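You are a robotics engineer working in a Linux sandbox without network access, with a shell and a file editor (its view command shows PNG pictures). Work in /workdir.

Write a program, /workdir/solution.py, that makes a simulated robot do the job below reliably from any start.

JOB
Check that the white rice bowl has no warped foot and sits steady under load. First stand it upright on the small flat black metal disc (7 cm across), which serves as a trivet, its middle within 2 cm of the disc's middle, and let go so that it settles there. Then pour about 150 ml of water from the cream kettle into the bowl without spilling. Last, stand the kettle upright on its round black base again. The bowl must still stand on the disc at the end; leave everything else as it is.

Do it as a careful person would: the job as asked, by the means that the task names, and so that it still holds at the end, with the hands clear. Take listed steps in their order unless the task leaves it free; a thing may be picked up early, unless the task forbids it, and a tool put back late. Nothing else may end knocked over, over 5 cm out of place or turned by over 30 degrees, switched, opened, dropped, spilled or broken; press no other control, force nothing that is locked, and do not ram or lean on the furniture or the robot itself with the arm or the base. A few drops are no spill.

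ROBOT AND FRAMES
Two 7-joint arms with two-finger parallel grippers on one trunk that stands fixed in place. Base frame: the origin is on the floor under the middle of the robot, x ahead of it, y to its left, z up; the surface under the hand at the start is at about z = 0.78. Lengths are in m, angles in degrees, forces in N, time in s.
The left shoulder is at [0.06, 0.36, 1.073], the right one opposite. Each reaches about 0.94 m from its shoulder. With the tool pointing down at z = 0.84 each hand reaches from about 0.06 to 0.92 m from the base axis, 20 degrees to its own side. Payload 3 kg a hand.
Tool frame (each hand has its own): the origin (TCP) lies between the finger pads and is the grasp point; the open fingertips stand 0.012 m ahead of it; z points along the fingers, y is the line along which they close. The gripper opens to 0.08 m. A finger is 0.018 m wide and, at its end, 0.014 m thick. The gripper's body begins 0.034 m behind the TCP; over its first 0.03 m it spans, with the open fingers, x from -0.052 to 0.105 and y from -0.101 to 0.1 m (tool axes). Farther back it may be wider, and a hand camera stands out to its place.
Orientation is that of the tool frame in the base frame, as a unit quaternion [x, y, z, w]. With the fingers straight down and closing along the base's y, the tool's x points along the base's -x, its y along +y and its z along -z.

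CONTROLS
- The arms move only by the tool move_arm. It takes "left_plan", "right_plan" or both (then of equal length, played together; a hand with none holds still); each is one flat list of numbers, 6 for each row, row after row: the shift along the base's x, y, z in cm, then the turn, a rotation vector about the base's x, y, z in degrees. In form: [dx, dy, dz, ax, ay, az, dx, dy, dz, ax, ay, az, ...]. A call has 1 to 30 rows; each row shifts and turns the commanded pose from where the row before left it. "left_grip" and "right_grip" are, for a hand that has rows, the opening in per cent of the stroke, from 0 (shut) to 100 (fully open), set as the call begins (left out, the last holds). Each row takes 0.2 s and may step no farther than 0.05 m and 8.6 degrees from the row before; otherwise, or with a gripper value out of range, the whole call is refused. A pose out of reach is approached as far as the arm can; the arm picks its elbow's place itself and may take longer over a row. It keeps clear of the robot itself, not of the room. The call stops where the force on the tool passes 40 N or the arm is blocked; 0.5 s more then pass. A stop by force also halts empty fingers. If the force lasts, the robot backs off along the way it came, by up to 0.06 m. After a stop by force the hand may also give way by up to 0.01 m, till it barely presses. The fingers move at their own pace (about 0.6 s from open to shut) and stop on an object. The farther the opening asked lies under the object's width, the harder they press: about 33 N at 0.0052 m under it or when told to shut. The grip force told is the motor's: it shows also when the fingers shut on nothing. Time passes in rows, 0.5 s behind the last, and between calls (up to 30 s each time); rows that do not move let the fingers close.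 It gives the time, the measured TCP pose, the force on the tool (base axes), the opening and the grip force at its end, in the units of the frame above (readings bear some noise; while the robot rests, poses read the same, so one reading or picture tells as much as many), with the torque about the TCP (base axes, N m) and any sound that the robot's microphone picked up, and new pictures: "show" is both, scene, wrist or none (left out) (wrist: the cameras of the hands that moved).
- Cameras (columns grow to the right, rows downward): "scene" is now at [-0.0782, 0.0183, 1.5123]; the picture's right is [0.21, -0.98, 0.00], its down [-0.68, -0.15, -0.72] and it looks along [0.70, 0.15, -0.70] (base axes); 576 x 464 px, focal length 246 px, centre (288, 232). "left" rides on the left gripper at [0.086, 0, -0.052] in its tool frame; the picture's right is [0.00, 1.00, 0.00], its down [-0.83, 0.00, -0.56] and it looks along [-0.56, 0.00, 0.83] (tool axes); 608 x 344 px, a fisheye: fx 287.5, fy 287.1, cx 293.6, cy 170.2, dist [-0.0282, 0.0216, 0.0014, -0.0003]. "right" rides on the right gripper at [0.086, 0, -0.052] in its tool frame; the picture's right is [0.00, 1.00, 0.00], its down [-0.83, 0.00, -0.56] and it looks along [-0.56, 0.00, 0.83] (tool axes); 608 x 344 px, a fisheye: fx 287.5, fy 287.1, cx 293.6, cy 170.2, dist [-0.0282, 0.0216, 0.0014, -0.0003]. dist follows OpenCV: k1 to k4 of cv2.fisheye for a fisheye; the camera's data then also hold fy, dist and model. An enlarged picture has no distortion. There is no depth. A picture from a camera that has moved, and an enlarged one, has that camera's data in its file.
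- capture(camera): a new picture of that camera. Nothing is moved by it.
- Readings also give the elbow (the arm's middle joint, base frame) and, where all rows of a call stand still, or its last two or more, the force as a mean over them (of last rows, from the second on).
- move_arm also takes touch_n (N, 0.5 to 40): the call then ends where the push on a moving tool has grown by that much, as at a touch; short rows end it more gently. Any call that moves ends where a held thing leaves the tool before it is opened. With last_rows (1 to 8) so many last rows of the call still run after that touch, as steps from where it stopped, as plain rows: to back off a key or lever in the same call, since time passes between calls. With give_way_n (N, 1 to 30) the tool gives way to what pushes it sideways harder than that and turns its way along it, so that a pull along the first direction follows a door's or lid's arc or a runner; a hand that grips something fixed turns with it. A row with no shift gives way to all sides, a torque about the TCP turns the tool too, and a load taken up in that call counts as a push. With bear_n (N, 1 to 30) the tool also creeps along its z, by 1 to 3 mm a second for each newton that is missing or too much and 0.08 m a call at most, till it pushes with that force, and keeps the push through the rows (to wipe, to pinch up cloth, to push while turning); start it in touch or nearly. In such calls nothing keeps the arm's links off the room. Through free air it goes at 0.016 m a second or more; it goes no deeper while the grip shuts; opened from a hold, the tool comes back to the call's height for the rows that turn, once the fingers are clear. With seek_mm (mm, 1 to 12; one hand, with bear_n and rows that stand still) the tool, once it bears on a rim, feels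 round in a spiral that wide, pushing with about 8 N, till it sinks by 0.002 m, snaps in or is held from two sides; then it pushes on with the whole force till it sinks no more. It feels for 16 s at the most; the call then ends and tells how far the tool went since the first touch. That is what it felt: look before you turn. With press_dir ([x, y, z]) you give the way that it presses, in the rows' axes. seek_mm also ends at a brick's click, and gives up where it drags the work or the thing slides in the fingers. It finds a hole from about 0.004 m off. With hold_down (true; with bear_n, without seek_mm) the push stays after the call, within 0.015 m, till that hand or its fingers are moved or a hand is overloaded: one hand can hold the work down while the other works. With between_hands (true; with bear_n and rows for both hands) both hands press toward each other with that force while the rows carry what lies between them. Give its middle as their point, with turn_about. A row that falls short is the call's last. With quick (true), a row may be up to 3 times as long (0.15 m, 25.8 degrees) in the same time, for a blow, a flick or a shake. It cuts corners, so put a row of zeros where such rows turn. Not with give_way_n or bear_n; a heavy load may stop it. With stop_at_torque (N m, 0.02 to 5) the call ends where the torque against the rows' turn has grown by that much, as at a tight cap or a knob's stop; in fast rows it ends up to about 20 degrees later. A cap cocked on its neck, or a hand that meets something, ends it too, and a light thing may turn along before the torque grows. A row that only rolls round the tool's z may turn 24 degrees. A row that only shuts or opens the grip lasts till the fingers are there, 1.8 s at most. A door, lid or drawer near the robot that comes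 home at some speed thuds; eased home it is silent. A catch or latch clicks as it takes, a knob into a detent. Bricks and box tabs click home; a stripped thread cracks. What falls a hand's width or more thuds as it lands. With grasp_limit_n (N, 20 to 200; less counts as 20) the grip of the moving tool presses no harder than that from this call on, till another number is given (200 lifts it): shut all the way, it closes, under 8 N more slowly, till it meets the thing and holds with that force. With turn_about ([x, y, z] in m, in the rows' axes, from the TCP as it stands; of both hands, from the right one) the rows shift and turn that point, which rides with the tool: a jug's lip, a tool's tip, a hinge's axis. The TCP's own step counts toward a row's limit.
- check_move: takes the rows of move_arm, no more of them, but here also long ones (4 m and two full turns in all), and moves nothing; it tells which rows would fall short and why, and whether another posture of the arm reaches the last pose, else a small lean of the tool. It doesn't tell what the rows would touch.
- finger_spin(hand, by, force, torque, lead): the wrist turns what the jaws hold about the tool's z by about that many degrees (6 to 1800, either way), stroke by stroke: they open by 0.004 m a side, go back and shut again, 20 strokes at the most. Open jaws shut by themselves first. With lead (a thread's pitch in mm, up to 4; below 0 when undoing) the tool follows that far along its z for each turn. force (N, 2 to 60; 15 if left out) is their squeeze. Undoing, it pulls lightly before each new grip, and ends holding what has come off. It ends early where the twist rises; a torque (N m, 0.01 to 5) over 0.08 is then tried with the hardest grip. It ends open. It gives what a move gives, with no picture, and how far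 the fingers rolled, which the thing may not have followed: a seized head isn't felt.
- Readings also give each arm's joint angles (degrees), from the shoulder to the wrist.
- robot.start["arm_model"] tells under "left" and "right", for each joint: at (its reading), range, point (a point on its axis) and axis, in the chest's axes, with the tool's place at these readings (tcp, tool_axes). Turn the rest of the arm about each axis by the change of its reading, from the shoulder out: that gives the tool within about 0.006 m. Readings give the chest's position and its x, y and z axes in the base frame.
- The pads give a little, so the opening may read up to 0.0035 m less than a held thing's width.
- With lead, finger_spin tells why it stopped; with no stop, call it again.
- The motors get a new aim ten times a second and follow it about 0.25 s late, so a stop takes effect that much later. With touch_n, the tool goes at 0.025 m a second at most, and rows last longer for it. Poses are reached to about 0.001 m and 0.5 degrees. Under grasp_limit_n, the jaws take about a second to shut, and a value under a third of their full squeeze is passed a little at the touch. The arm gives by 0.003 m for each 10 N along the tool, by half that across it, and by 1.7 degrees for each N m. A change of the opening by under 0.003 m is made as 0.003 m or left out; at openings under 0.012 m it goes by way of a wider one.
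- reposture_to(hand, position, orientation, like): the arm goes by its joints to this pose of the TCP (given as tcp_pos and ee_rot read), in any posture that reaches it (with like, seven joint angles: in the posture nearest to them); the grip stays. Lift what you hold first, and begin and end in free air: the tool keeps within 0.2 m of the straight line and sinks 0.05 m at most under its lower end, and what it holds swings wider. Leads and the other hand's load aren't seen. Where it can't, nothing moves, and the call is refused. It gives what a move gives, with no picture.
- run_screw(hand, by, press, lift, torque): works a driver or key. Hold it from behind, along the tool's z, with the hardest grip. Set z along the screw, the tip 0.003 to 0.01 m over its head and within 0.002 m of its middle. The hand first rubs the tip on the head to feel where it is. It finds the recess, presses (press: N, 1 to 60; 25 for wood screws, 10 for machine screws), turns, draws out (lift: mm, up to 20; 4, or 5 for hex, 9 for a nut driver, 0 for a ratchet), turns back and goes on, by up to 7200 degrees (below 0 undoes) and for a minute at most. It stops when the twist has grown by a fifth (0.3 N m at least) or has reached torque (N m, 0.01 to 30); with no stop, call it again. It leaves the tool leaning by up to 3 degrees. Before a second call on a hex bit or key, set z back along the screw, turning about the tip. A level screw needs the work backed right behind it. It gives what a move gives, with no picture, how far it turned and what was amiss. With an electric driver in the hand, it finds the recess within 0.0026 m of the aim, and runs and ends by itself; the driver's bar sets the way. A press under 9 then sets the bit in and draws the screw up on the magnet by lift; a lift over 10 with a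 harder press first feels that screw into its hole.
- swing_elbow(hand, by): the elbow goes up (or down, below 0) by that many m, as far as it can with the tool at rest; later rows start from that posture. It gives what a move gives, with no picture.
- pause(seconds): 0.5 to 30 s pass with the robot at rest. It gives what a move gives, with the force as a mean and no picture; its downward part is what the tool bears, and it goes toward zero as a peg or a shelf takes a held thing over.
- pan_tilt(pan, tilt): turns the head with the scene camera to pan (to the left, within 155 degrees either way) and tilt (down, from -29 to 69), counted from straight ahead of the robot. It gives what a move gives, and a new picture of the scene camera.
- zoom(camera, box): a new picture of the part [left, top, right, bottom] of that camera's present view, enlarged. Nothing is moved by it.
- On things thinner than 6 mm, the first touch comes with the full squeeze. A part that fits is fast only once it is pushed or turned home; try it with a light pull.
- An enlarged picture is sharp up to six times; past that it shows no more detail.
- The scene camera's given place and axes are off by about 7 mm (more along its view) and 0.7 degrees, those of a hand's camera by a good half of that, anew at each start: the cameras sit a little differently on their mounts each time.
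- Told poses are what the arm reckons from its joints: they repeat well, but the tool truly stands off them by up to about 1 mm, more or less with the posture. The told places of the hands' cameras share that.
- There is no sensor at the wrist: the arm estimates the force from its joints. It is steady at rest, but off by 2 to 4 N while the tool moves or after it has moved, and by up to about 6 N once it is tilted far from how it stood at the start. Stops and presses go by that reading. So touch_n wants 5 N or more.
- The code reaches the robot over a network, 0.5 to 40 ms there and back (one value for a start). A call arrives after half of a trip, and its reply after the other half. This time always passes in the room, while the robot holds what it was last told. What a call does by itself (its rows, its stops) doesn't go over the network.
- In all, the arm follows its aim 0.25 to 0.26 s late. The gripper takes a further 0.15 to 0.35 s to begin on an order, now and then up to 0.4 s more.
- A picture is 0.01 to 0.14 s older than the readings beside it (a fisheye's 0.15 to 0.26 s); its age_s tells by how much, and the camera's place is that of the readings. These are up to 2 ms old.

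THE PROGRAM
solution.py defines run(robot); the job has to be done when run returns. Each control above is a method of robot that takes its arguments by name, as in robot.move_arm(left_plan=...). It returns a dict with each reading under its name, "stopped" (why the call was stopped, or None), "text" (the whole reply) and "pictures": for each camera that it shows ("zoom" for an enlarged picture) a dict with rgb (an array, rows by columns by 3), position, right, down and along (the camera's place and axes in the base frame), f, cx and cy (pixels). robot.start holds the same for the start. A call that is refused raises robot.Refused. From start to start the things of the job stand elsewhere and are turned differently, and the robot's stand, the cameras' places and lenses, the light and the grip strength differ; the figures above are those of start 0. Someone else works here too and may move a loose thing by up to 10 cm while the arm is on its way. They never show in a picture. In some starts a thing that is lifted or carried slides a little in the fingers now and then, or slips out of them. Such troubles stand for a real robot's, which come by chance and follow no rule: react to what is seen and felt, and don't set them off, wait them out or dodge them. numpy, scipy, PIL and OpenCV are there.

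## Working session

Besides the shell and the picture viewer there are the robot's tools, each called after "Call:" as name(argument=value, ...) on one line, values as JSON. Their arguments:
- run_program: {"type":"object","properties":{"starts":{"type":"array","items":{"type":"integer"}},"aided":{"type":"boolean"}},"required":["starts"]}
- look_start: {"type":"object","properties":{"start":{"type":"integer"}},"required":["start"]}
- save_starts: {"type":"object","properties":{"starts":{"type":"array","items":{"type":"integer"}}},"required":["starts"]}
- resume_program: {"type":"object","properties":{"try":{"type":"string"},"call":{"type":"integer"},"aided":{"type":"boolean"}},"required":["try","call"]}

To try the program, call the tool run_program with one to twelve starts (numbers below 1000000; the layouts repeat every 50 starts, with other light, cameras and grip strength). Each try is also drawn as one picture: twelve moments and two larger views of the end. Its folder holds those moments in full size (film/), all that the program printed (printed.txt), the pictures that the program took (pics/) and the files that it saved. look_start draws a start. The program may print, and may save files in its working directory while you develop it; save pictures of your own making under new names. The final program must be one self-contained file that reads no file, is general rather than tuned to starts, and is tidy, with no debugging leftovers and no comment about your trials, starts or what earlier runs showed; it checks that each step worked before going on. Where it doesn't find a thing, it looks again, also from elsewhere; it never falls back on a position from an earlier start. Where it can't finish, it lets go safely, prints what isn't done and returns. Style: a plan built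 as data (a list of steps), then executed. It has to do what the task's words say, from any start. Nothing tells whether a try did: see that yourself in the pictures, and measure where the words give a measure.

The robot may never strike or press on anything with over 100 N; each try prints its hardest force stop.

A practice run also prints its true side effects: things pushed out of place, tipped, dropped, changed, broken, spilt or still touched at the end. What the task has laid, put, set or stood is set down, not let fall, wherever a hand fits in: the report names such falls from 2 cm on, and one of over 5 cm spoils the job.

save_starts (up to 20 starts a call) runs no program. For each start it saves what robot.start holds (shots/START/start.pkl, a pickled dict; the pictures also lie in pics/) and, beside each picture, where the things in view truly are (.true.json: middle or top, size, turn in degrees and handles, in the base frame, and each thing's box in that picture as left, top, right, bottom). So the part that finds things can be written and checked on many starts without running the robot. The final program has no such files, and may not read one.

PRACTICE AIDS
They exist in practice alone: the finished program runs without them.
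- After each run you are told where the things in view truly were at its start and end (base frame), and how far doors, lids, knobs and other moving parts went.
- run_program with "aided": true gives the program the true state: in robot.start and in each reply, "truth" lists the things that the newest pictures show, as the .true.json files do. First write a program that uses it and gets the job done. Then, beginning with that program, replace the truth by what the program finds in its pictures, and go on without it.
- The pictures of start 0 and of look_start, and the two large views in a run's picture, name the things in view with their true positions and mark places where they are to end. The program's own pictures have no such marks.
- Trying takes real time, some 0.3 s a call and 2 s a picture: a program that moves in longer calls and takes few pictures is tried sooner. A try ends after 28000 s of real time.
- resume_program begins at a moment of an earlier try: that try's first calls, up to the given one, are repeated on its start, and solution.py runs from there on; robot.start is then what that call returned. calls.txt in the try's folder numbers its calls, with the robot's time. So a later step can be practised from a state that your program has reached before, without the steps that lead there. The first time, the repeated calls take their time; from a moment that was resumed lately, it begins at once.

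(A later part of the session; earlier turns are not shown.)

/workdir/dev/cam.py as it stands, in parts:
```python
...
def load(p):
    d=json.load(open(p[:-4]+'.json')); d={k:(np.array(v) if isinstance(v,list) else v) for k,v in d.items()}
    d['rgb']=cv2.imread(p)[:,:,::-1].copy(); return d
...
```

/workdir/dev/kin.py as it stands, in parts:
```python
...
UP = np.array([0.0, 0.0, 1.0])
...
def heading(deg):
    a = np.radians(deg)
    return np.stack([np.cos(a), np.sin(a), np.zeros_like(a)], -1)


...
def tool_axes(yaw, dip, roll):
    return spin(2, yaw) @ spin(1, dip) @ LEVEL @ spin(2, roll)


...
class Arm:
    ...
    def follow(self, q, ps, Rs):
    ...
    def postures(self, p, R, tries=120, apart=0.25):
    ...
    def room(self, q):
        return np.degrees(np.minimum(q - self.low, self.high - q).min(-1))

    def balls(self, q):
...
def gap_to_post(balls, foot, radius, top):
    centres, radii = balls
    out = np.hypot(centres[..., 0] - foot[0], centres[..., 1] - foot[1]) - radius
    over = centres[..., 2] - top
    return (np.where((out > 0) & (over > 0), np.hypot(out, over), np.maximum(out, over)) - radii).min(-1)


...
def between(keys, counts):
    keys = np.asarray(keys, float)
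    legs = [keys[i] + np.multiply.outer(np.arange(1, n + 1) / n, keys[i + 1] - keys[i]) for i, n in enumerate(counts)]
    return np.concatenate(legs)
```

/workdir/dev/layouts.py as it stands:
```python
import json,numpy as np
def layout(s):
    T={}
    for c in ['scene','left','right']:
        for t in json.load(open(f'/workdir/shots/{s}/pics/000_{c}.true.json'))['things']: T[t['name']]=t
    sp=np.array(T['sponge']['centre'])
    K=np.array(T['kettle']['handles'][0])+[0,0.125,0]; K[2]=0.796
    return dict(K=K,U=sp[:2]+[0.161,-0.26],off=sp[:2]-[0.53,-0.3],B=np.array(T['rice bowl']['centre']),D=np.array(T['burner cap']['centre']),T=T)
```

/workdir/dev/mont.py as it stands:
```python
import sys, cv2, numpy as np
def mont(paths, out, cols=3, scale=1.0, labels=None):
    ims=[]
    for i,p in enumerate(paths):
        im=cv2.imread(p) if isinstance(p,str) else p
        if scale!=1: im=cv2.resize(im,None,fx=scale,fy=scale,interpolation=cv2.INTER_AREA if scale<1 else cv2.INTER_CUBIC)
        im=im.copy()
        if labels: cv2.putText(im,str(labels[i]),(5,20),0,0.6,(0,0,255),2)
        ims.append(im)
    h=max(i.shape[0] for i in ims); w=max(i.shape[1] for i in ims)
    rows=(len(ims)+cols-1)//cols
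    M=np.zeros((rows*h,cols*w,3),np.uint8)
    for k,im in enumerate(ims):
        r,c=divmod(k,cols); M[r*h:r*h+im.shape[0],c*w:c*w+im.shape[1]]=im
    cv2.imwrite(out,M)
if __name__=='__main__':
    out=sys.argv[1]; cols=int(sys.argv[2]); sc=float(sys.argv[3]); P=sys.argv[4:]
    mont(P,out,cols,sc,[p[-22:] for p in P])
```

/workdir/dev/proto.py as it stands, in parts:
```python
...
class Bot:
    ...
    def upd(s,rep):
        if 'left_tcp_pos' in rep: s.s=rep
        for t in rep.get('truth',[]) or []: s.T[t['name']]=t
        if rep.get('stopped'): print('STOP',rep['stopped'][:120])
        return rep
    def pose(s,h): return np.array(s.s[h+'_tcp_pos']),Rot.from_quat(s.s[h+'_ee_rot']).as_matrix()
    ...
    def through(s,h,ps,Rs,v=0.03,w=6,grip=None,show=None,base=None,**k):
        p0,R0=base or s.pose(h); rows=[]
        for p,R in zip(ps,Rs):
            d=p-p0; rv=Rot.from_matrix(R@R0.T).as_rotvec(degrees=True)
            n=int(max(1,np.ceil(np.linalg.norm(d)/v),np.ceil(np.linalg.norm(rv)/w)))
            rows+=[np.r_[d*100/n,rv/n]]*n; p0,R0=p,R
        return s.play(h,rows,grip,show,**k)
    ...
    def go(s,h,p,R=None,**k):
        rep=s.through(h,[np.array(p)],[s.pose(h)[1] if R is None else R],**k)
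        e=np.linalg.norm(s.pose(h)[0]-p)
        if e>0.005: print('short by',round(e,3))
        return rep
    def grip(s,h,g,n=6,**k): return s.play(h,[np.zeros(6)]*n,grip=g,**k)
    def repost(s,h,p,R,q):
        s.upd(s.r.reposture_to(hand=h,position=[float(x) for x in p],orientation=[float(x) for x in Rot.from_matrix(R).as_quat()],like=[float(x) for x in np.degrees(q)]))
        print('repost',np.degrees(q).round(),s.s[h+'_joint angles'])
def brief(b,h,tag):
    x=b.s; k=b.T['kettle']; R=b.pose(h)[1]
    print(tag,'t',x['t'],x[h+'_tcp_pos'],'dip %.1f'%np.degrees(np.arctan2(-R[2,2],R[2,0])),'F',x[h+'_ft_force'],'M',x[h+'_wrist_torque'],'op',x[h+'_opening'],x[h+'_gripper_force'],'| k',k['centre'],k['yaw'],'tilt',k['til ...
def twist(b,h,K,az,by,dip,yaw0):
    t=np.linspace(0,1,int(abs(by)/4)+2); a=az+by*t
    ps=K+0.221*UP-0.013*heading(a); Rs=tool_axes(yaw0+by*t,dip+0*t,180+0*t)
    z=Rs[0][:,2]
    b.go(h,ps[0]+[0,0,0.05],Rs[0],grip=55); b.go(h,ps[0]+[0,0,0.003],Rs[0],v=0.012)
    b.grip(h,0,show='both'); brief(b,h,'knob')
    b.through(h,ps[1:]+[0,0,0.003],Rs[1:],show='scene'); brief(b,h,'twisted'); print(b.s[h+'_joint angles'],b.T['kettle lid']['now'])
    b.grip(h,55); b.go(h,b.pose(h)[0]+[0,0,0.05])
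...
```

```bash
cd /workdir && cat > dev/plan1.py <<'EOF'
import sys,pickle,time; sys.path.insert(0,'/workdir/dev')
from kin import *
from layouts import layout
np.set_printoptions(precision=3,suppress=True,linewidth=200)
LIP=np.array([0.039,0,0.1795])
def poses(keys,off=np.zeros(3)):
    R=tool_axes(keys[...,3],keys[...,4],keys[...,5]); return keys[...,:3]-R@off,R
def plan(A,K,yaw,B,U,verbose=False):
    R=tool_axes(yaw,0,0); g=K+0.145*UP-0.102*heading(yaw)
    qs=A.postures(g,R); 
    if not len(qs): return -1,None
    # prefilter on the approach
    t=np.linspace(0,1,4)[1:,None]; pre=g-R[:,2]*0.075; hi=pre+[0,0,0.15]
    Q,miss=A.follow(qs,np.r_[g+(pre-g)*t,pre+(hi-pre)*t][:,None],[R[None]]*6); Q=np.r_[qs[None],Q]
    def margin(Q,miss):
        Bl=A.balls(Q)
        parts=np.array([gap_to_post(Bl,U,0.16,1.22).min(0),gap_to_post(Bl,B,0.066,0.86).min(0),((Bl[0][...,2]-Bl[1]).min(-1)-0.81).min(0),A.room(Q).min(0)/400,(30-np.degrees(np.abs(np.diff(Q,axis=0)).max((0,2))))/300])
        return parts.min(0)-miss*20,parts
    s0,p0=margin(Q,miss); o=np.argsort(-s0)[:8]; qs=qs[o]; s0=s0[o]
    C=[]
    lip=g+R@LIP
    for i in range(len(qs)):
        for py in (-10,20,45,70,90):
            for vy in (-50,-30,-10,10):
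              for vz in (1.05,1.15):
                P=np.array([B[0],B[1],0.92])-0.015*heading(py)
                C.append((i,[[*lip,yaw,0,0],[*(lip+0.05*UP),yaw,0,0],[*(lip+0.09*UP-0.06*heading(yaw)),yaw,5,0],[0.68,K[1]+0.03,vz,vy,35,0],[P[0],P[1],1.02,py,38,0],[*P,py,55,0],[*P,py,85,0]]))
    keys=np.array([c[1] for c in C]).swapaxes(0,1); idx=[c[0] for c in C]; q0=qs[idx]
    ps,Rs=poses(between(keys,[1,2,8,12,4,4]),LIP); Q,miss=A.follow(q0,ps,Rs)
    sc,parts=margin(Q,miss); sc=np.minimum(sc,s0[idx])+0.1*sc; i=np.argmax(sc)
    return sc[i],(s0[idx][i].round(3),parts[:,i],keys[3,i,2:4],keys[-1,i,3],np.degrees(Q[[0,-1],i]).round().astype(int).tolist())
if __name__=='__main__':
  for s in map(int,sys.argv[1:]):
    st=pickle.load(open(f'/workdir/shots/{s}/start.pkl','rb')); A=Arm(st,'right'); L=layout(s); t0=time.time()
    r={yaw:plan(A,L['K'],yaw,L['D'],L['U']) for yaw in (-45,-30,-15,0,30,45)}
    b=max(r,key=lambda y:r[y][0])
    print(s,np.array([v[0] for v in r.values()]),b,*r[b][1],'%.0fs'%(time.time()-t0),flush=True)
EOF
export OMP_NUM_THREADS=1 OPENBLAS_NUM_THREADS=1; (python3 dev/plan1.py $(seq 0 19) > /tmp/a.txt &  python3 dev/plan1.py $(seq 20 39) > /tmp/b.txt; wait); cat /tmp/a.txt /tmp/b.txt
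```

```text
0 [ 0.049  0.049  0.048  0.046 -8.723 -8.418] -45 0.041 [0.226 0.199 0.091 0.097 0.081] [  1.15 -50.  ] -10.0 [[20, 52, 33, 84, -111, 103, -53], [40, 60, 76, 53, -63, 98, -79]] 1s
1 [ 0.025  0.025  0.025  0.025 -7.367 -7.368] -15 0.038 [0.142 0.234 0.091 0.048 0.032] [  1.05 -10.  ] 70.0 [[-17, 47, 60, 117, -145, 91, -50], [33, 60, 78, 61, -60, 90, -158]] 1s
2 [ 0.034  0.018  0.048  0.047 -6.548 -5.834] -15 0.041 [0.228 0.104 0.091 0.097 0.07 ] [  1.15 -30.  ] -10.0 [[60, 20, -19, 128, -115, 68, -26], [72, 1, -6, 114, -5, 64, -102]] 1s
3 [  0.013  -0.003   0.015   0.047 -10.597  -6.652] 0 0.041 [0.231 0.114 0.091 0.062 0.066] [  1.05 -10.  ] -10.0 [[54, 25, -23, 119, -139, 54, -16], [65, 7, -11, 107, -4, 64, -114]] 1s
4 [ 0.016  0.023  0.015 -1.    -0.092 -0.157] -30 0.03 [0.109 0.101 0.091 0.022 0.066] [  1.05 -50.  ] -10.0 [[-45, 42, 65, 130, -147, 91, -46], [-61, 78, 129, 147, -55, 100, -77]] 1s
5 [ 0.048  0.047  0.047 -0.301 -0.22  -0.115] -45 0.041 [0.191 0.127 0.091 0.093 0.073] [  1.15 -50.  ] -10.0 [[71, 56, -57, 97, -68, 49, -46], [126, -21, -65, 124, -26, 66, -97]] 1s
6 [ 0.048  0.041  0.047  0.021 -2.712 -0.217] -45 0.041 [0.239 0.114 0.091 0.085 0.071] [  1.15 -50.  ] -10.0 [[65, 42, -36, 100, -80, 67, -43], [95, -17, -32, 131, -15, 63, -99]] 1s
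7 [ 0.028  0.028  0.026 -0.003 -2.498 -0.819] -45 0.041 [0.165 0.234 0.091 0.085 0.034] [  1.15 -30.  ] 45.0 [[-9, 53, 51, 97, -130, 103, -54], [22, 58, 76, 61, -59, 90, -145]] 1s
8 [ 0.049  0.049  0.048  0.022 -7.545 -0.564] -45 0.041 [0.208 0.234 0.091 0.11  0.081] [  1.05 -50.  ] -10.0 [[9, 54, 33, 80, -120, 94, -55], [24, 55, 79, 72, -58, 93, -77]] 1s
9 [ 0.048  0.049  0.048  0.047 -8.841 -8.882] -30 0.041 [0.159 0.234 0.091 0.096 0.081] [  1.05 -50.  ] -10.0 [[12, 52, 33, 84, -126, 85, -53], [26, 56, 81, 73, -60, 94, -73]] 1s
10 [ 0.046  0.047  0.041  0.021 -5.032 -0.301] -30 0.041 [0.225 0.127 0.091 0.06  0.075] [  1.15 -50.  ] -10.0 [[70, 57, -58, 95, -83, 38, -36], [120, -45, -58, 135, -43, 77, -87]] 1s
11 [ 0.048  0.048  0.048  0.035 -5.065 -1.459] -30 0.041 [0.123 0.122 0.091 0.087 0.079] [  1.05 -50.  ] -10.0 [[-8, 41, 50, 114, -129, 95, -46], [-30, 59, 115, 129, -55, 90, -65]] 1s
12 [ 0.049  0.049  0.048  0.045 -8.023 -7.373] -45 0.041 [0.214 0.152 0.091 0.085 0.083] [  1.15 -50.  ] -10.0 [[6, 56, 49, 90, -124, 111, -54], [8, 65, 99, 92, -69, 99, -67]] 1s
13 [ 0.048  0.048  0.046 -1.    -1.547 -0.253] -45 0.041 [0.146 0.216 0.091 0.135 0.073] [  1.05 -50.  ] -10.0 [[25, 36, 0, 101, -105, 77, -41], [31, 35, 38, 72, -26, 79, -102]] 1s
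14 [ 0.043  0.043  0.043  0.043 -7.591 -5.026] -45 0.041 [0.291 0.234 0.091 0.103 0.046] [  1.05 -50.  ] 20.0 [[62, 58, -33, 73, -69, 72, -56], [71, 42, 7, 54, -9, 82, -123]] 1s
15 [ 0.031  0.006  0.041  0.026 -2.948 -0.11 ] -15 0.034 [0.213 0.094 0.091 0.078 0.067] [  1.05 -30.  ] -10.0 [[53, 18, -24, 131, -129, 63, -20], [80, -15, -24, 130, -12, 62, -108]] 1s
16 [ 0.049  0.049  0.048  0.042 -7.153 -3.626] -45 0.041 [0.234 0.141 0.091 0.098 0.082] [  1.05 -50.  ] -10.0 [[15, 60, 33, 70, -120, 96, -59], [-2, 48, 89, 96, -54, 86, -78]] 1s
17 [ 0.049  0.048  0.048  0.024 -2.919 -0.496] -45 0.041 [0.149 0.151 0.091 0.085 0.085] [  1.05 -50.  ] -10.0 [[-6, 52, 53, 101, -126, 110, -52], [2, 65, 100, 95, -69, 99, -70]] 1s
18 [ 0.035  0.027  0.026 -5.008 -0.103 -0.132] -45 0.033 [0.149 0.087 0.091 0.032 0.08 ] [  1.05 -50.  ] -10.0 [[-15, 53, 54, 101, -133, 104, -54], [-53, 81, 126, 143, -60, 105, -75]] 1s
19 [-0.814 -0.886 -0.779 -0.809 -6.805 -7.29 ] -15 0.041 [0.145 0.234 0.091 0.073 0.012] [  1.05 -50.  ] 70.0 [[1, 41, 46, 110, -135, 86, -46], [44, 55, 48, 45, -38, 83, -173]] 1s
20 [ 0.046  0.046  0.046  0.043 -7.804 -3.545] -30 0.041 [0.246 0.232 0.091 0.088 0.057] [  1.15 -30.  ] -10.0 [[60, 40, -31, 101, -97, 60, -37], [62, 49, 7, 41, -10, 89, -103]] 1s
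21 [ 0.021  0.017  0.    -5.027 -0.081 -0.152] -45 0.041 [0.171 0.099 0.091 0.02  0.076] [  1.15 -50.  ] -10.0 [[69, 42, -47, 108, -82, 59, -38], [100, -57, -48, 146, -44, 82, -94]] 1s
22 [ 0.049  0.049  0.048  0.044 -8.283 -3.625] -45 0.041 [0.205 0.215 0.091 0.111 0.084] [  1.15 -50.  ] -10.0 [[17, 55, 29, 77, -115, 96, -56], [28, 54, 74, 66, -57, 93, -80]] 1s
23 [ 0.049  0.049  0.048  0.045 -7.905 -7.332] -45 0.041 [0.211 0.182 0.091 0.083 0.082] [  1.05 -50.  ] -10.0 [[5, 56, 49, 91, -124, 111, -54], [12, 66, 101, 94, -69, 101, -61]] 1s
24 [ 0.048  0.049  0.049  0.047 -1.    -9.448] -30 0.041 [0.281 0.177 0.091 0.138 0.078] [  1.15 -30.  ] -10.0 [[47, 44, -2, 88, -98, 79, -47], [49, 37, 39, 69, -28, 82, -84]] 1s
25 [ 0.02  -0.003  0.028 -5.207 -0.104 -0.168] -15 0.024 [0.053 0.09  0.091 0.039 0.06 ] [  1.05 -50.  ] -10.0 [[41, 18, -26, 131, -143, 58, -13], [80, -29, -36, 139, -23, 64, -113]] 1s
26 [-0.493 -0.493 -0.492 -0.493 -7.599 -7.07 ] -15 0.041 [0.257 0.234 0.091 0.068 0.023] [ 1.15 10.  ] 70.0 [[55, 29, -21, 113, -117, 60, -28], [62, 53, 18, 38, -15, 86, -177]] 1s
27 [-0.355 -0.358 -0.355 -0.356 -3.897 -3.436] -15 0.041 [0.156 0.234 0.091 0.067 0.017] [  1.15 -10.  ] 70.0 [[14, 24, 19, 121, -131, 71, -32], [49, 53, 31, 41, -25, 86, -181]] 1s
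28 [ 0.045  0.045  0.045  0.031 -3.504 -1.757] -30 0.041 [0.222 0.234 0.091 0.077 0.048] [  1.05 -10.  ] 20.0 [[41, 29, -8, 112, -108, 72, -35], [56, 42, 28, 58, -22, 81, -120]] 1s
29 [ 0.049  0.048  0.048  0.027 -7.715 -1.333] -45 0.041 [0.195 0.13  0.091 0.092 0.082] [  1.15 -50.  ] -10.0 [[1, 56, 47, 89, -127, 104, -55], [0, 60, 94, 89, -65, 95, -79]] 1s
30 [ 0.028  0.045  0.037  0.046 -5.783 -5.817] 0 0.041 [0.15  0.126 0.091 0.06  0.069] [  1.05 -10.  ] -10.0 [[67, 37, -45, 110, -140, 43, -4], [107, -12, -46, 124, -15, 63, -102]] 1s
31 [ 0.045  0.045  0.045  0.045 -4.568 -4.515] -30 0.041 [0.327 0.228 0.091 0.109 0.05 ] [  1.15 -10.  ] 20.0 [[46, 34, -8, 105, -103, 73, -39], [53, 37, 22, 64, -17, 78, -127]] 1s
32 [ 0.048  0.048  0.047  0.032 -2.874 -0.775] -45 0.041 [0.318 0.218 0.091 0.143 0.076] [  1.15 -50.  ] -10.0 [[50, 27, -8, 116, -90, 86, -37], [53, 35, 30, 70, -22, 80, -88]] 1s
33 [ 0.034 -0.004 -0.006 -5.17  -0.091 -0.149] -45 0.041 [0.159 0.09  0.091 0.032 0.075] [  1.15 -50.  ] -10.0 [[69, 54, -56, 100, -73, 48, -43], [109, -56, -60, 135, -51, 83, -98]] 1s
34 [-0.105 -0.105 -0.105 -0.105 -2.674 -2.877] -15 0.04 [ 0.224  0.234  0.091  0.063 -0.028] [  1.05 -50.  ] 45.0 [[76, 21, -41, 131, -118, 61, -20], [62, 55, -1, 31, -1, 89, -163]] 1s
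35 [ 0.047  0.048  0.048  0.045 -7.028 -3.57 ] -30 0.041 [0.267 0.142 0.091 0.117 0.077] [  1.05 -30.  ] -10.0 [[15, 25, 30, 124, -111, 90, -36], [11, 29, 72, 98, -33, 75, -81]] 1s
36 [ 0.048  0.048  0.048  0.018 -8.27  -0.821] -45 0.041 [0.234 0.207 0.091 0.123 0.072] [  1.15 -30.  ] -10.0 [[33, 36, 2, 101, -98, 84, -43], [42, 46, 41, 55, -33, 87, -95]] 1s
37 [ 0.031  0.027  0.024 -4.767 -0.079 -0.126] -45 0.041 [0.085 0.102 0.091 0.029 0.078] [  1.15 -30.  ] -10.0 [[-22, 59, 66, 110, -139, 115, -56], [-45, 87, 131, 149, -57, 110, -61]] 1s
38 [ 0.045  0.011  0.035  0.045 -5.167 -3.403] -45 0.038 [0.13  0.082 0.091 0.087 0.079] [  1.05 -50.  ] -10.0 [[3, 47, 51, 105, -116, 114, -47], [-25, 64, 113, 124, -61, 95, -66]] 1s
39 [ 0.049  0.048  0.048  0.005 -2.292 -0.178] -45 0.041 [0.153 0.146 0.091 0.103 0.083] [  1.05 -50.  ] -10.0 [[-8, 46, 49, 106, -123, 105, -48], [-5, 54, 94, 98, -59, 90, -76]] 1s
```

```bash
cd /workdir && cat > dev/e6.py <<'EOF'
def margin(A,Q,miss,posts):
    Bl=A.balls(Q)
    parts=np.array([gap_to_post(Bl,*p).min(0) for p in posts]+[((Bl[0][...,2]-Bl[1]).min(-1)-0.77).min(0),A.room(Q).min(0)/400,(30-np.degrees(np.abs(np.diff(Q,axis=0)).max((0,2))))/300])
    return parts.min(0)-miss*20
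def plan_bowl(b,B,D,posts):
    best=(-9,)
    for h in ('left','right'):
        A=b.arm[h]
        for yaw in (-60,-30,0,30,60):
            for roll in (90,-90):
                R=tool_axes(yaw,70,roll); g=np.r_[B[:2],0.829]-0.0585*heading(yaw)
                qs=A.postures(g+0.1*UP,R,tries=30)
                if not len(qs): continue
                C=[(i,[[*(g+0.1*UP),yaw,70,roll],[*g,yaw,70,roll],[*(g+0.07*UP),yaw,70,roll],[*(p+0.05*UP),y2,70,roll],[*p,y2,70,roll],[*(p+0.1*UP),y2,70,roll]]) for i in range(len(qs)) for y2 in (yaw-60,yaw-30,yaw,yaw+30,yaw+60) for p in [np.r_[D[:2],0.846]-0.0585*heading(y2)]]
                keys=np.array([c[1] for c in C]).swapaxes(0,1); q0=qs[[c[0] for c in C]]
                Q,miss=A.follow(q0,*poses(between(keys,[3,2,8,2,3])))
                sc=np.minimum(margin(A,Q,miss,posts),0.04)-1e-4*np.abs(keys[-1,:,3]-yaw)-1e-4*abs(yaw)-0.004*np.abs(q0-b.q(h)).max(1)-0.01*(h=='right'); i=np.argmax(sc)
                if sc[i]>best[0]: best=(sc[i],h,q0[i],keys[:,i])
    print(best); return best[1:]
def plan_kettle(A,K,yaws,B,U):
  best=(-9,)
  posts=[(U,0.16,1.22),(B,0.066,0.86)]
  for yaw in yaws:
    R=tool_axes(yaw,0,0); g=K+0.145*UP-0.102*heading(yaw)
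    qs=A.postures(g,R)
    if not len(qs): continue
    t=np.linspace(0,1,4)[1:,None]; pre=g-R[:,2]*0.075; hi=pre+[0,0,0.15]
    Q0,miss=A.follow(qs,np.r_[g+(pre-g)*t,pre+(hi-pre)*t][:,None],[R[None]]*6); Q0=np.r_[qs[None],Q0]
    s0=margin(A,Q0,miss,posts); o=np.argsort(-s0)[:8]; qs=qs[o]; s0=s0[o]; Q0=Q0[:,o]
    C=[]; lip=g+R@LIP
    for i in range(len(qs)):
        for py in (-10,20,45,70,90):
            for vy in (-50,-30,-10,10):
              for vz in (1.05,1.15):
                P=np.array([B[0],B[1],0.92])-0.015*heading(py)
                C.append((i,[[*lip,yaw,0,0],[*(lip+0.05*UP),yaw,0,0],[*(lip+0.09*UP-0.06*heading(yaw)),yaw,5,0],[0.68,K[1]+0.03,vz,vy,35,0],[P[0],P[1],1.02,py,38,0],[*P,py,55,0],[*P,py,85,0]]))
    keys=np.array([c[1] for c in C]).swapaxes(0,1); idx=[c[0] for c in C]; q0=qs[idx]
    Q,miss=A.follow(q0,*poses(between(keys,[1,2,8,12,4,4]),LIP))
    sc=margin(A,Q,miss,posts); sc=np.minimum(np.minimum(sc,s0[idx]),0.04)+0.1*sc-1e-4*abs(yaw)+1e-4*keys[-1,:,3]; i=np.argmax(sc)
    if sc[i]>best[0]: best=(sc[i],yaw,Q0[-1,idx[i]],keys[:,i],g,R)
  print(best[:4]); return best[1:]
def look_from(b,h,target,yaw,dip,dist,roll=0):
    R=tool_axes(yaw,dip,roll); view=R@np.array([-0.56,0,0.83]); return target-view*dist-R@np.array([0.086,0,-0.052]),R
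def run(robot):
    b=Bot(robot); h='right'; A=b.arm[h]
    K=np.array(b.T['kettle']['handles'][0])+[0,0.125,0]; K[2]=0.796
    B=np.array(b.T['rice bowl']['centre']); D=np.array(b.T['burner cap']['centre']); U=np.array(b.T['sponge']['centre'][:2])+[0.161,-0.26]
    b.go('left',[0.42,0.52,1.25]); b.go(h,[0.40,-0.35,1.25])
    hb,q,keys=plan_bowl(b,B,D,[(U,0.16,1.22),(K,0.085,1.03)])
    ps,Rs=poses(keys)
    b.repost(hb,ps[0]+0.1*UP,Rs[0],q); b.go(hb,ps[1]-0.05*Rs[1][:,2],Rs[1],grip=50,show='wrist'); b.go(hb,ps[1],Rs[1],v=0.012,touch_n=8)
    b.grip(hb,0,show='both'); print('bowl grip',b.s[hb+'_opening'],b.s[hb+'_ft_force'],b.T['rice bowl'])
    b.go(hb,ps[2],Rs[2],show='both'); print('lifted',b.s[hb+'_opening'],b.s[hb+'_ft_force'],b.s[hb+'_wrist_torque'],b.T['rice bowl'])
    b.go(hb,ps[3],Rs[3],show='both'); print('over',b.s[hb+'_opening'],b.s[hb+'_ft_force'],b.T['rice bowl'],D)
    b.go(hb,ps[4]+0.01*UP,Rs[4]); b.go(hb,ps[4]-0.008*UP,Rs[4],v=0.002,touch_n=5,show='both'); print('down',b.s[hb+'_tcp_pos'],b.s[hb+'_ft_force'],b.T['rice bowl'])
    b.grip(hb,40); b.go(hb,ps[4]-0.05*Rs[4][:,2],Rs[4]); b.go(hb,ps[5]+0.1*UP,Rs[5],show='both'); print('placed',b.T['rice bowl'],b.T['burner cap'])
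    b.go(hb,[0.42,0.55,1.3] if hb=='left' else [0.4,-0.35,1.25],tool_axes(0,90,180))
    B=np.array(b.T['rice bowl']['centre'])
    yaw,q0,keys,g,R=plan_kettle(A,K,(-45,-30,-15,0),B,U)
    b.go(h,[0.48,K[1]+0.05,1.2],tool_axes(0,90,180))
    dip=70 if K[0]<0.85 else 55
    b.go(h,K+[-0.05,0,0.33],tool_axes(12,dip,180))
    by=yaw-90
    twist(b,h,K,-90,by/2,dip,12)
    az=(b.T['kettle']['yaw']%360)-360
    twist(b,h,K,az,by-90-az,dip,12)
    az=b.T['kettle']['yaw']; k=b.T['kettle']; K[:2]=(np.array(k['handles'][0])-0.125*heading(az))[:2]; print('K',K)
    yaw,q0,keys,g,R=plan_kettle(A,K,[az%360-180],B,U)
    pre=g-R[:,2]*0.075; hi=pre+[0,0,0.15]
    b.go(h,hi+[0,0,0.08]); b.repost(h,hi,R,q0)
    b.go(h,pre,R,grip=70,show='wrist'); b.go(h,g,R,v=0.012,touch_n=7,show='wrist'); brief(b,h,'at')
    b.grip(h,0,n=10,show='both',grasp_limit_n=20,give_way_n=6); brief(b,h,'shut')
    b.grip(h,0,n=2,grasp_limit_n=200)
    b.through(h,*poses(between(keys[:2],[8]),LIP),show='both'); brief(b,h,'lifted')
    b.through(h,*poses(between(keys[1:4],[4,10]),LIP),show='both'); brief(b,h,'via')
    b.through(h,*poses(between(keys[3:5],[16]),LIP),show='both'); brief(b,h,'over'); print(b.s[h+'_joint angles'])
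EOF
cat dev/kin.py dev/proto.py dev/e6.py > solution.py
```

```text
(no output)
```

Call:
run_program(starts=[3], aided=true)

```text
start 3: the program ran to its end; ended at 85 s after 37 calls; force stops 0; side effects: kettle tipped; kettle is still touched; picture: runs/009_start3/film.png
truly, at the start (base frame, m): rice bowl middle [0.621, 0.127, 0.812], turned 157.0 degrees; burner cap middle [0.481, 0.113, 0.788], turned -179.0 degrees; kettle middle [0.79, -0.097, 0.894], turned -90.0 degrees; kettle lid middle [0.791, -0.069, 0.995], turned to -0.0 degrees (shut 0.0, open 82.0); microwave power dial middle [0.59, 0.547, 0.974], turned to 180.0 degrees (shut 0.0, open 180.0); kettle switch middle [0.693, -0.121, 0.818], turned to -0.0 degrees (shut 0.0, open 14.0); sponge middle [0.53, -0.3, 0.795]; microwave timer dial middle [0.59, 0.547, 0.877], turned to -0.0 degrees (shut 0.0, open 300.0); mug middle [0.713, 0.418, 0.828], turned -80.0 degrees; urn lid middle [0.691, -0.56, 1.187], turned -90.0 degrees; urn tap lever middle [0.535, -0.56, 0.953], turned to 0.0 degrees (shut 0.0, open 60.0); kettle base middle [0.79, -0.066, 0.791], turned -90.0 degrees; urn heat dial middle [0.582, -0.5, 0.831], turned to 180.0 degrees (shut 180.0, open 0.0); mug middle [0.846, 0.293, 0.828], turned -103.0 degrees
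truly, at the end (base frame, m): rice bowl middle [0.483, 0.117, 0.828], turned 159.0 degrees; burner cap middle [0.481, 0.113, 0.788], turned -179.0 degrees; kettle middle [0.429, -0.029, 1.016], turned -110.0 degrees; kettle base top [0.79, -0.066, 0.797], turned 0.0 degrees; kettle lid middle [0.459, 0.051, 1.076], turned to -0.0 degrees (shut 0.0, open 82.0); kettle switch middle [0.316, -0.059, 0.973], turned to -0.0 degrees (shut 0.0, open 14.0); microwave power dial middle [0.59, 0.547, 0.974], turned to 180.0 degrees (shut 0.0, open 180.0); sponge middle [0.53, -0.3, 0.795]
truly, parts that move: kettle lid turns from 0 (shut) to 82 (open) degrees: -0 at the start, -0 to 0.3 on the way, -0 at the end; microwave power dial turns from 0 (shut) to 180 (open) degrees: 180 at the start, 180 to 180 on the way, 180 at the end; kettle switch turns from 0 (shut) to 14 (open) degrees: -0 at the start, -0 to -0 on the way, -0 at the end; microwave timer dial turns from 0 (shut) to 300 (open) degrees: -0 at the start, -0 to -0 on the way, -0 at the end; urn tap lever turns from 0 (shut) to 60 (open) degrees: 0 at the start, 0 to 0 on the way, 0 at the end; urn heat dial turns from 180 (shut) to 0 (open) degrees: 180 at the start, 180 to 180 on the way, 180 at the end; lunch box lid turns from 0 (shut) to 105 (open) degrees: -0 at the start, -0 to -0 on the way, -0 at the end
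15 , 10.   , 35.   ,  0.   ],
       [ 0.478,  0.103,  1.02 , 70.   , 38.   ,  0.   ],
       [ 0.478,  0.103,  0.92 , 70.   , 55.   ,  0.   ],
       [ 0.478,  0.103,  0.92 , 70.   , 85.   ,  0.   ]]))
knob t 39.5 [0.79, -0.0534, 1.0198] dip 110.0 F [-1.8, 0.7, -1.5] M [-0.19, -0.41, 0.13] op 0.0226 42.8 | k [0.79, -0.098, 0.894] -90.0 tilt 0 [0.79, -0.192, 0.909] 
twisted t 42.4 [0.7993, -0.0574, 1.0198] dip 110.1 F [-0.2, -0.6, -0.9] M [-0.28, -0.08, 0.2] op 0.0223 42.9 | k [0.769, -0.089, 0.894] -135.0 tilt 0 [0.703, -0.156, 0.909] 
[26.7, 45.5, -1.7, 61.6, -17.8, 63.3, 65.0] 0.3
knob t 51.1 [0.7995, -0.0573, 1.0202] dip 109.8 F [-0.3, -0.3, -1.7] M [-0.28, -0.28, -0.2] op 0.0226 42.8 | k [0.768, -0.089, 0.894] -135.0 tilt 0 [0.703, -0.156, 0.909] 
twisted t 54.8 [0.8026, -0.0654, 1.0202] dip 110.0 F [-2.0, 1.4, 0.7] M [-0.02, -0.01, -0.08] op 0.0226 43.0 | k [0.759, -0.066, 0.894] -180.0 tilt 0 [0.665, -0.067, 0.909] 
[27.4, 45.4, -3.9, 62.0, -15.9, 62.8, 63.9] -0.0
K [ 0.79  -0.067  0.796]
(np.float64(0.05161364032175227), 0.0, array([ 1.511,  0.087, -0.898,  2.306, -2.335,  0.923, -0.478]), array([[ 0.868, -0.067,  0.98 ,  0.   ,  0.   ,  0.   ],
       [ 0.868, -0.067,  1.03 ,  0.   ,  0.   ,  0.   ],
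       [ 0.808, -0.067,  1.07 ,  0.   ,  5.   ,  0.   ],
       [ 0.68 , -0.037,  1.15 , 10.   , 35.   ,  0.   ],
       [ 0.478,  0.103,  1.02 , 70.   , 38.   ,  0.   ],
       [ 0.478,  0.103,  0.92 , 70.   , 55.   ,  0.   ],
       [ 0.478,  0.103,  0.92 , 70.   , 85.   ,  0.   ]]))
repost [  87.    5.  -51.  132. -134.   53.  -27.] [80.8, 4.4, -45.5, 132.3, -133.9, 53.3, -28.0]
at t 69.2 [0.6877, -0.0664, 0.9408] dip 0.0 F [0.2, -3.0, -4.9] M [-0.26, -0.66, 0.23] op 0.0556 0.1 | k [0.759, -0.066, 0.894] -180.0 tilt 0 [0.665, -0.067, 0.909] 
shut t 74.4 [0.6876, -0.0662, 0.9408] dip 0.0 F [0.0, -2.9, -4.6] M [-0.21, -0.61, 0.26] op 0.0 33.3 | k [0.759, -0.066, 0.894] -180.0 tilt 0 [0.666, -0.067, 0.909] 
lifted t 77.4 [0.6874, -0.0677, 0.9901] dip -0.0 F [0.7, -0.6, -15.7] M [-0.24, 0.67, -0.14] op 0.0 33.9 | k [0.758, -0.068, 0.94] -180.0 tilt 1 [0.665, -0.068, 0.956] 
via t 80.8 [0.5139, -0.067, 1.2215] dip 34.5 F [0.5, 0.3, -14.0] M [-0.14, 0.05, -0.17] op 0.0 33.2 | k [0.543, -0.063, 1.139] -170.0 tilt 35 [0.477, -0.074, 1.206] 
over t 84.5 [0.4212, -0.0513, 1.0996] dip 38.5 F [0.6, 2.5, -14.1] M [-0.45, -0.12, -0.06] op 0.0 33.8 | k [0.429, -0.029, 1.016] -110.0 tilt 39 [0.408, -0.088, 1.087] 
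[101.2, -58.7, -73.2, 153.0, -70.3, 18.2, -168.5]
```

View /workdir/runs/009_start3/film.png

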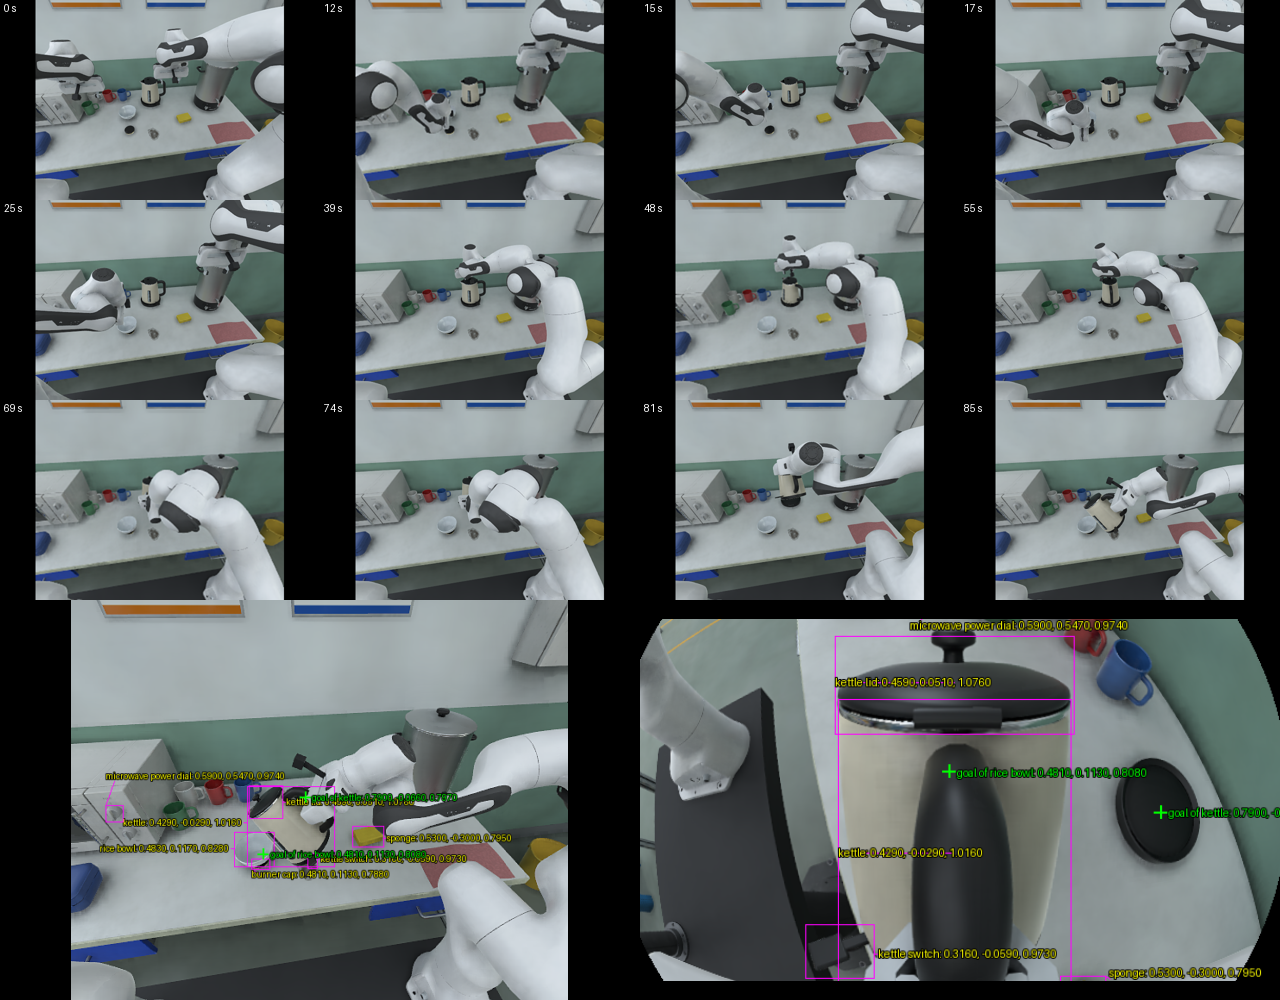

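```bash
cd /workdir && grep -E "^(bowl|lifted 0|over 0|down|placed|STOP|repost|short)" runs/009_start3/printed.txt | cut -c1-330; tail -5 runs/009_start3/calls.txt | cut -c1-200; ls runs/009_start3/pics
```

```text
repost [ 36.   8. -12. 138. -22.  17. -45.] [24.4, -3.0, 1.5, 134.5, -16.7, 31.4, -51.2]
bowl grip 0.0054 [2.6, -0.4, 1.5] {'name': 'rice bowl', 'centre': [0.623, 0.129, 0.814], 'size': [0.132, 0.129, 0.063], 'yaw': 159.0, 'tilt': 3, 'foot_top_z': [0.778, 0.849]}
lifted 0.0054 [4.3, -0.9, -2.6] [0.11, 0.61, -0.03] {'name': 'rice bowl', 'centre': [0.622, 0.129, 0.886], 'size': [0.132, 0.129, 0.063], 'yaw': 159.0, 'tilt': 3, 'foot_top_z': [0.85, 0.921]}
over 0.0054 [3.0, -1.3, -2.4] {'name': 'rice bowl', 'centre': [0.483, 0.114, 0.882], 'size': [0.132, 0.129, 0.063], 'yaw': 159.0, 'tilt': 3, 'foot_top_z': [0.846, 0.918]} [0.481 0.113 0.788]
STOP stopped in row 8 (left hand): the force on the tool changed by as much as was asked; the commanded pose now lies on the 
short by 0.005
down [0.4218, 0.1132, 0.8431] [2.7, -1.5, 1.9] {'name': 'rice bowl', 'centre': [0.482, 0.115, 0.829], 'size': [0.132, 0.129, 0.063], 'yaw': 159.0, 'tilt': 3, 'foot_top_z': [0.793, 0.865]}
placed {'name': 'rice bowl', 'centre': [0.483, 0.117, 0.828], 'size': [0.132, 0.129, 0.063], 'yaw': 159.0, 'tilt': 5, 'foot_top_z': [0.789, 0.867]} {'name': 'burner cap', 'centre': [0.481, 0.113, 0.788], 'size': [0.07, 0.07, 0.017], 'yaw': -179.0, 'tilt': 0, 'foot_top_z': [0.78, 0.797]}
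repost [  87.    5.  -51.  132. -134.   53.  -27.] [80.8, 4.4, -45.5, 132.3, -133.9, 53.3, -28.0]
33 74.4 s move_arm
34 75.3 s move_arm
35 77.4 s move_arm
36 80.8 s move_arm
37 84.5 s move_arm
000_left.json
000_left.png
000_right.json
000_right.png
000_scene.json
000_scene.png
005_left.json
005_left.png
008_left.json
008_left.png
008_scene.json
008_scene.png
009_left.json
009_left.png
009_scene.json
009_scene.png
010_left.json
010_left.png
010_scene.json
010_scene.png
012_left.json
012_left.png
012_scene.json
012_scene.png
015_left.json
015_left.png
015_scene.json
015_scene.png
022_right.json
022_right.png
022_scene.json
022_scene.png
023_scene.json
023_scene.png
029_right.json
029_right.png
029_scene.json
029_scene.png
030_scene.json
030_scene.png
036_right.json
036_right.png
037_right.json
037_right.png
039_right.json
039_right.png
039_scene.json
039_scene.png
041_right.json
041_right.png
041_scene.json
041_scene.png
042_right.json
042_right.png
042_scene.json
042_scene.png
043_right.json
043_right.png
043_scene.json
043_scene.png
```

```bash
cd /workdir && R=runs/009_start3/pics; python3 dev/mont.py /tmp/m.png 2 1.0 $R/005_left.png $R/008_left.png $R/010_left.png $R/012_left.png $R/015_left.png $R/000_left.png; for n in 022 030 043; do python3 -c "
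import json
d=json.load(open('$R/${n}_scene.json')); print([k for k in d])"; done
```

```text
['position', 'right', 'down', 'along', 'f', 'cx', 'cy', 'age_s']
['position', 'right', 'down', 'along', 'f', 'cx', 'cy', 'age_s']
['position', 'right', 'down', 'along', 'f', 'cx', 'cy', 'age_s']
```

View /tmp/m.png

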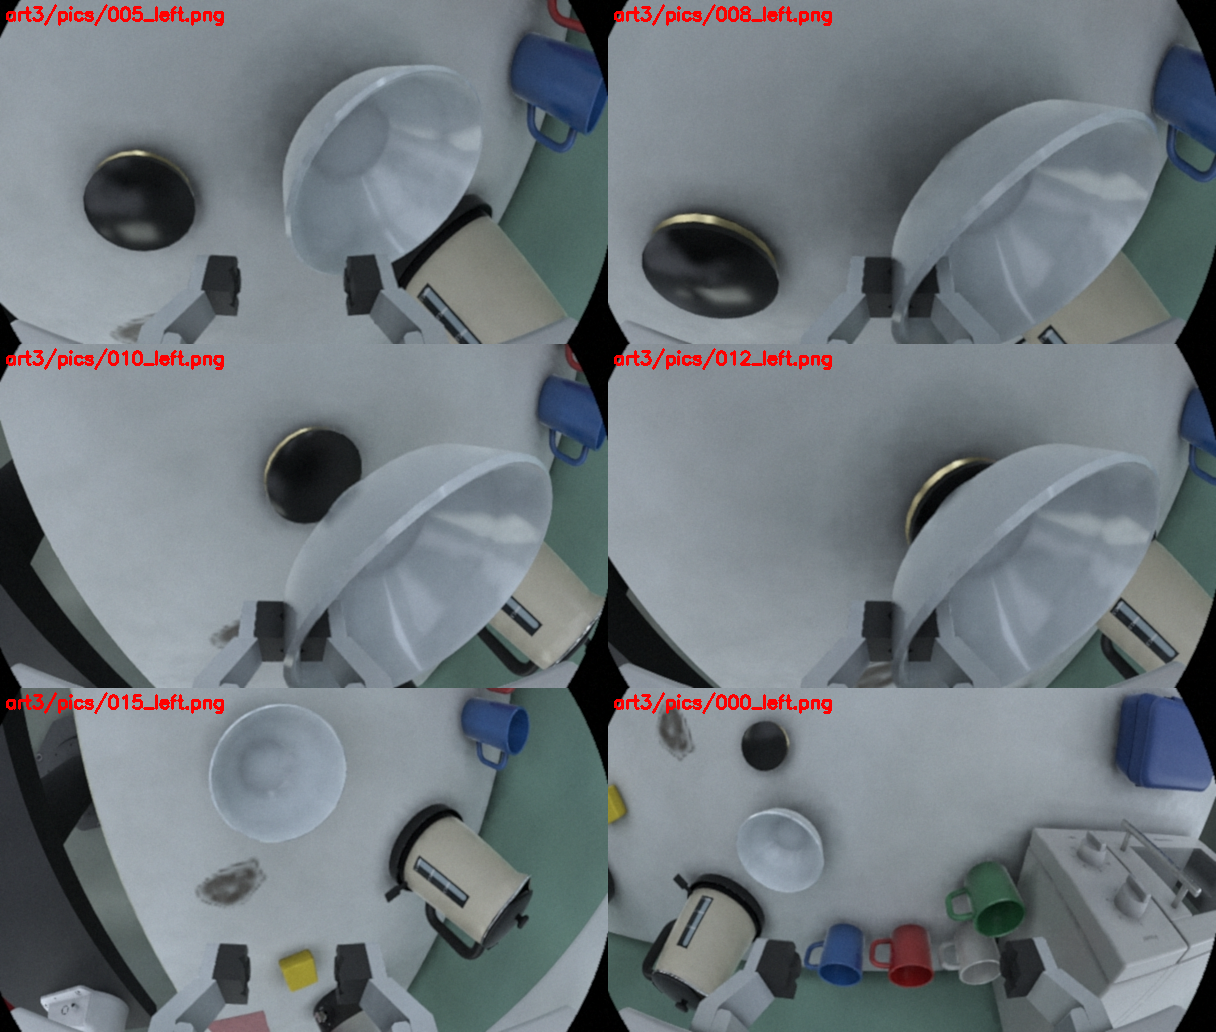

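```bash
cd /workdir && cat > dev/e7.py <<'EOF'
def run(robot):
    b=Bot(robot); h='left'
    B=np.array(b.T['rice bowl']['centre']); D=np.array(b.T['burner cap']['centre'])
    b.go('left',[0.42,0.52,1.25]); b.go('right',[0.40,-0.35,1.25])
    R=tool_axes(0,73,-90); z=R[:,2]
    hb,q,keys=plan_bowl(b,B,D,[]); ps,Rs=poses(keys); b.repost(hb,ps[0]+0.1*UP,Rs[0],q); R=tool_axes(0,73,keys[0,5]); z=R[:,2]
    def bowl(): t=b.T['rice bowl']; return np.round((np.array(t['centre'])-[D[0],D[1],0])*1000),t['tilt'],t['foot_top_z'],t['yaw']
    first=True
    for off in [(0,0),(5,0),(-5,0),(0,5),(0,-5),(10,0),(-10,0),(0,10),(15,0),(0,0)]:
        B=np.array(b.T['rice bowl']['centre']); g=B+[-0.0585,0,0.017]
        b.go(h,g-0.05*z,R,grip=50); b.go(h,g,R,v=0.012); b.grip(h,0); b.go(h,g+0.05*UP,R,show='wrist'); held=bowl()
        rel=np.array(b.T['rice bowl']['centre'])-b.pose(h)[0]
        if first:
            first=False
            p,Rr=look_from(b,'right',D+0.01*UP,75,25,0.25); b.go(h,g+0.09*UP+[-0.1,0.03,0],R)
            qs=b.arm['right'].postures(p,Rr); print(np.degrees(qs[:3]).round(),p)
            try:
                b.repost('right',p+0.1*UP,Rr,qs[0]); b.go('right',p,Rr); robot.capture(camera='right'); robot.zoom(camera='right',box=[220,40,380,200]);  robot.zoom(camera='right',box=[230,130,360,220])
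                b.go('right',p+0.15*UP,Rr)
            except Exception as e: print(e)
        p=np.r_[D[:2]+np.array(off)/1000,0.829]-rel
        b.go(h,p+0.02*UP,R); b.go(h,p+0.004*UP,R); b.go(h,p-0.008*UP,R,v=0.002,touch_n=5,show='wrist'); dn=bowl()
        b.grip(h,40); b.go(h,p-0.06*z,R); robot.pause(seconds=2); b.grip(h,40,n=1,show='wrist')
        print(off,'held',held[1],'rel',rel,'down',*dn,'free',*bowl())
EOF
cat dev/kin.py dev/proto.py dev/e6.py dev/e7.py > solution.py; sed -i "s/if rep.get('stopped'): print('STOP',rep\['stopped'\]\[:120\])/if rep.get('stopped') and 'as was asked' not in rep['stopped']: print('STOP',rep['stopped'][:120])/; s/if e>0.005: print/if e>0.009: print/" solution.py dev/proto.py
```

```text
(no output)
```

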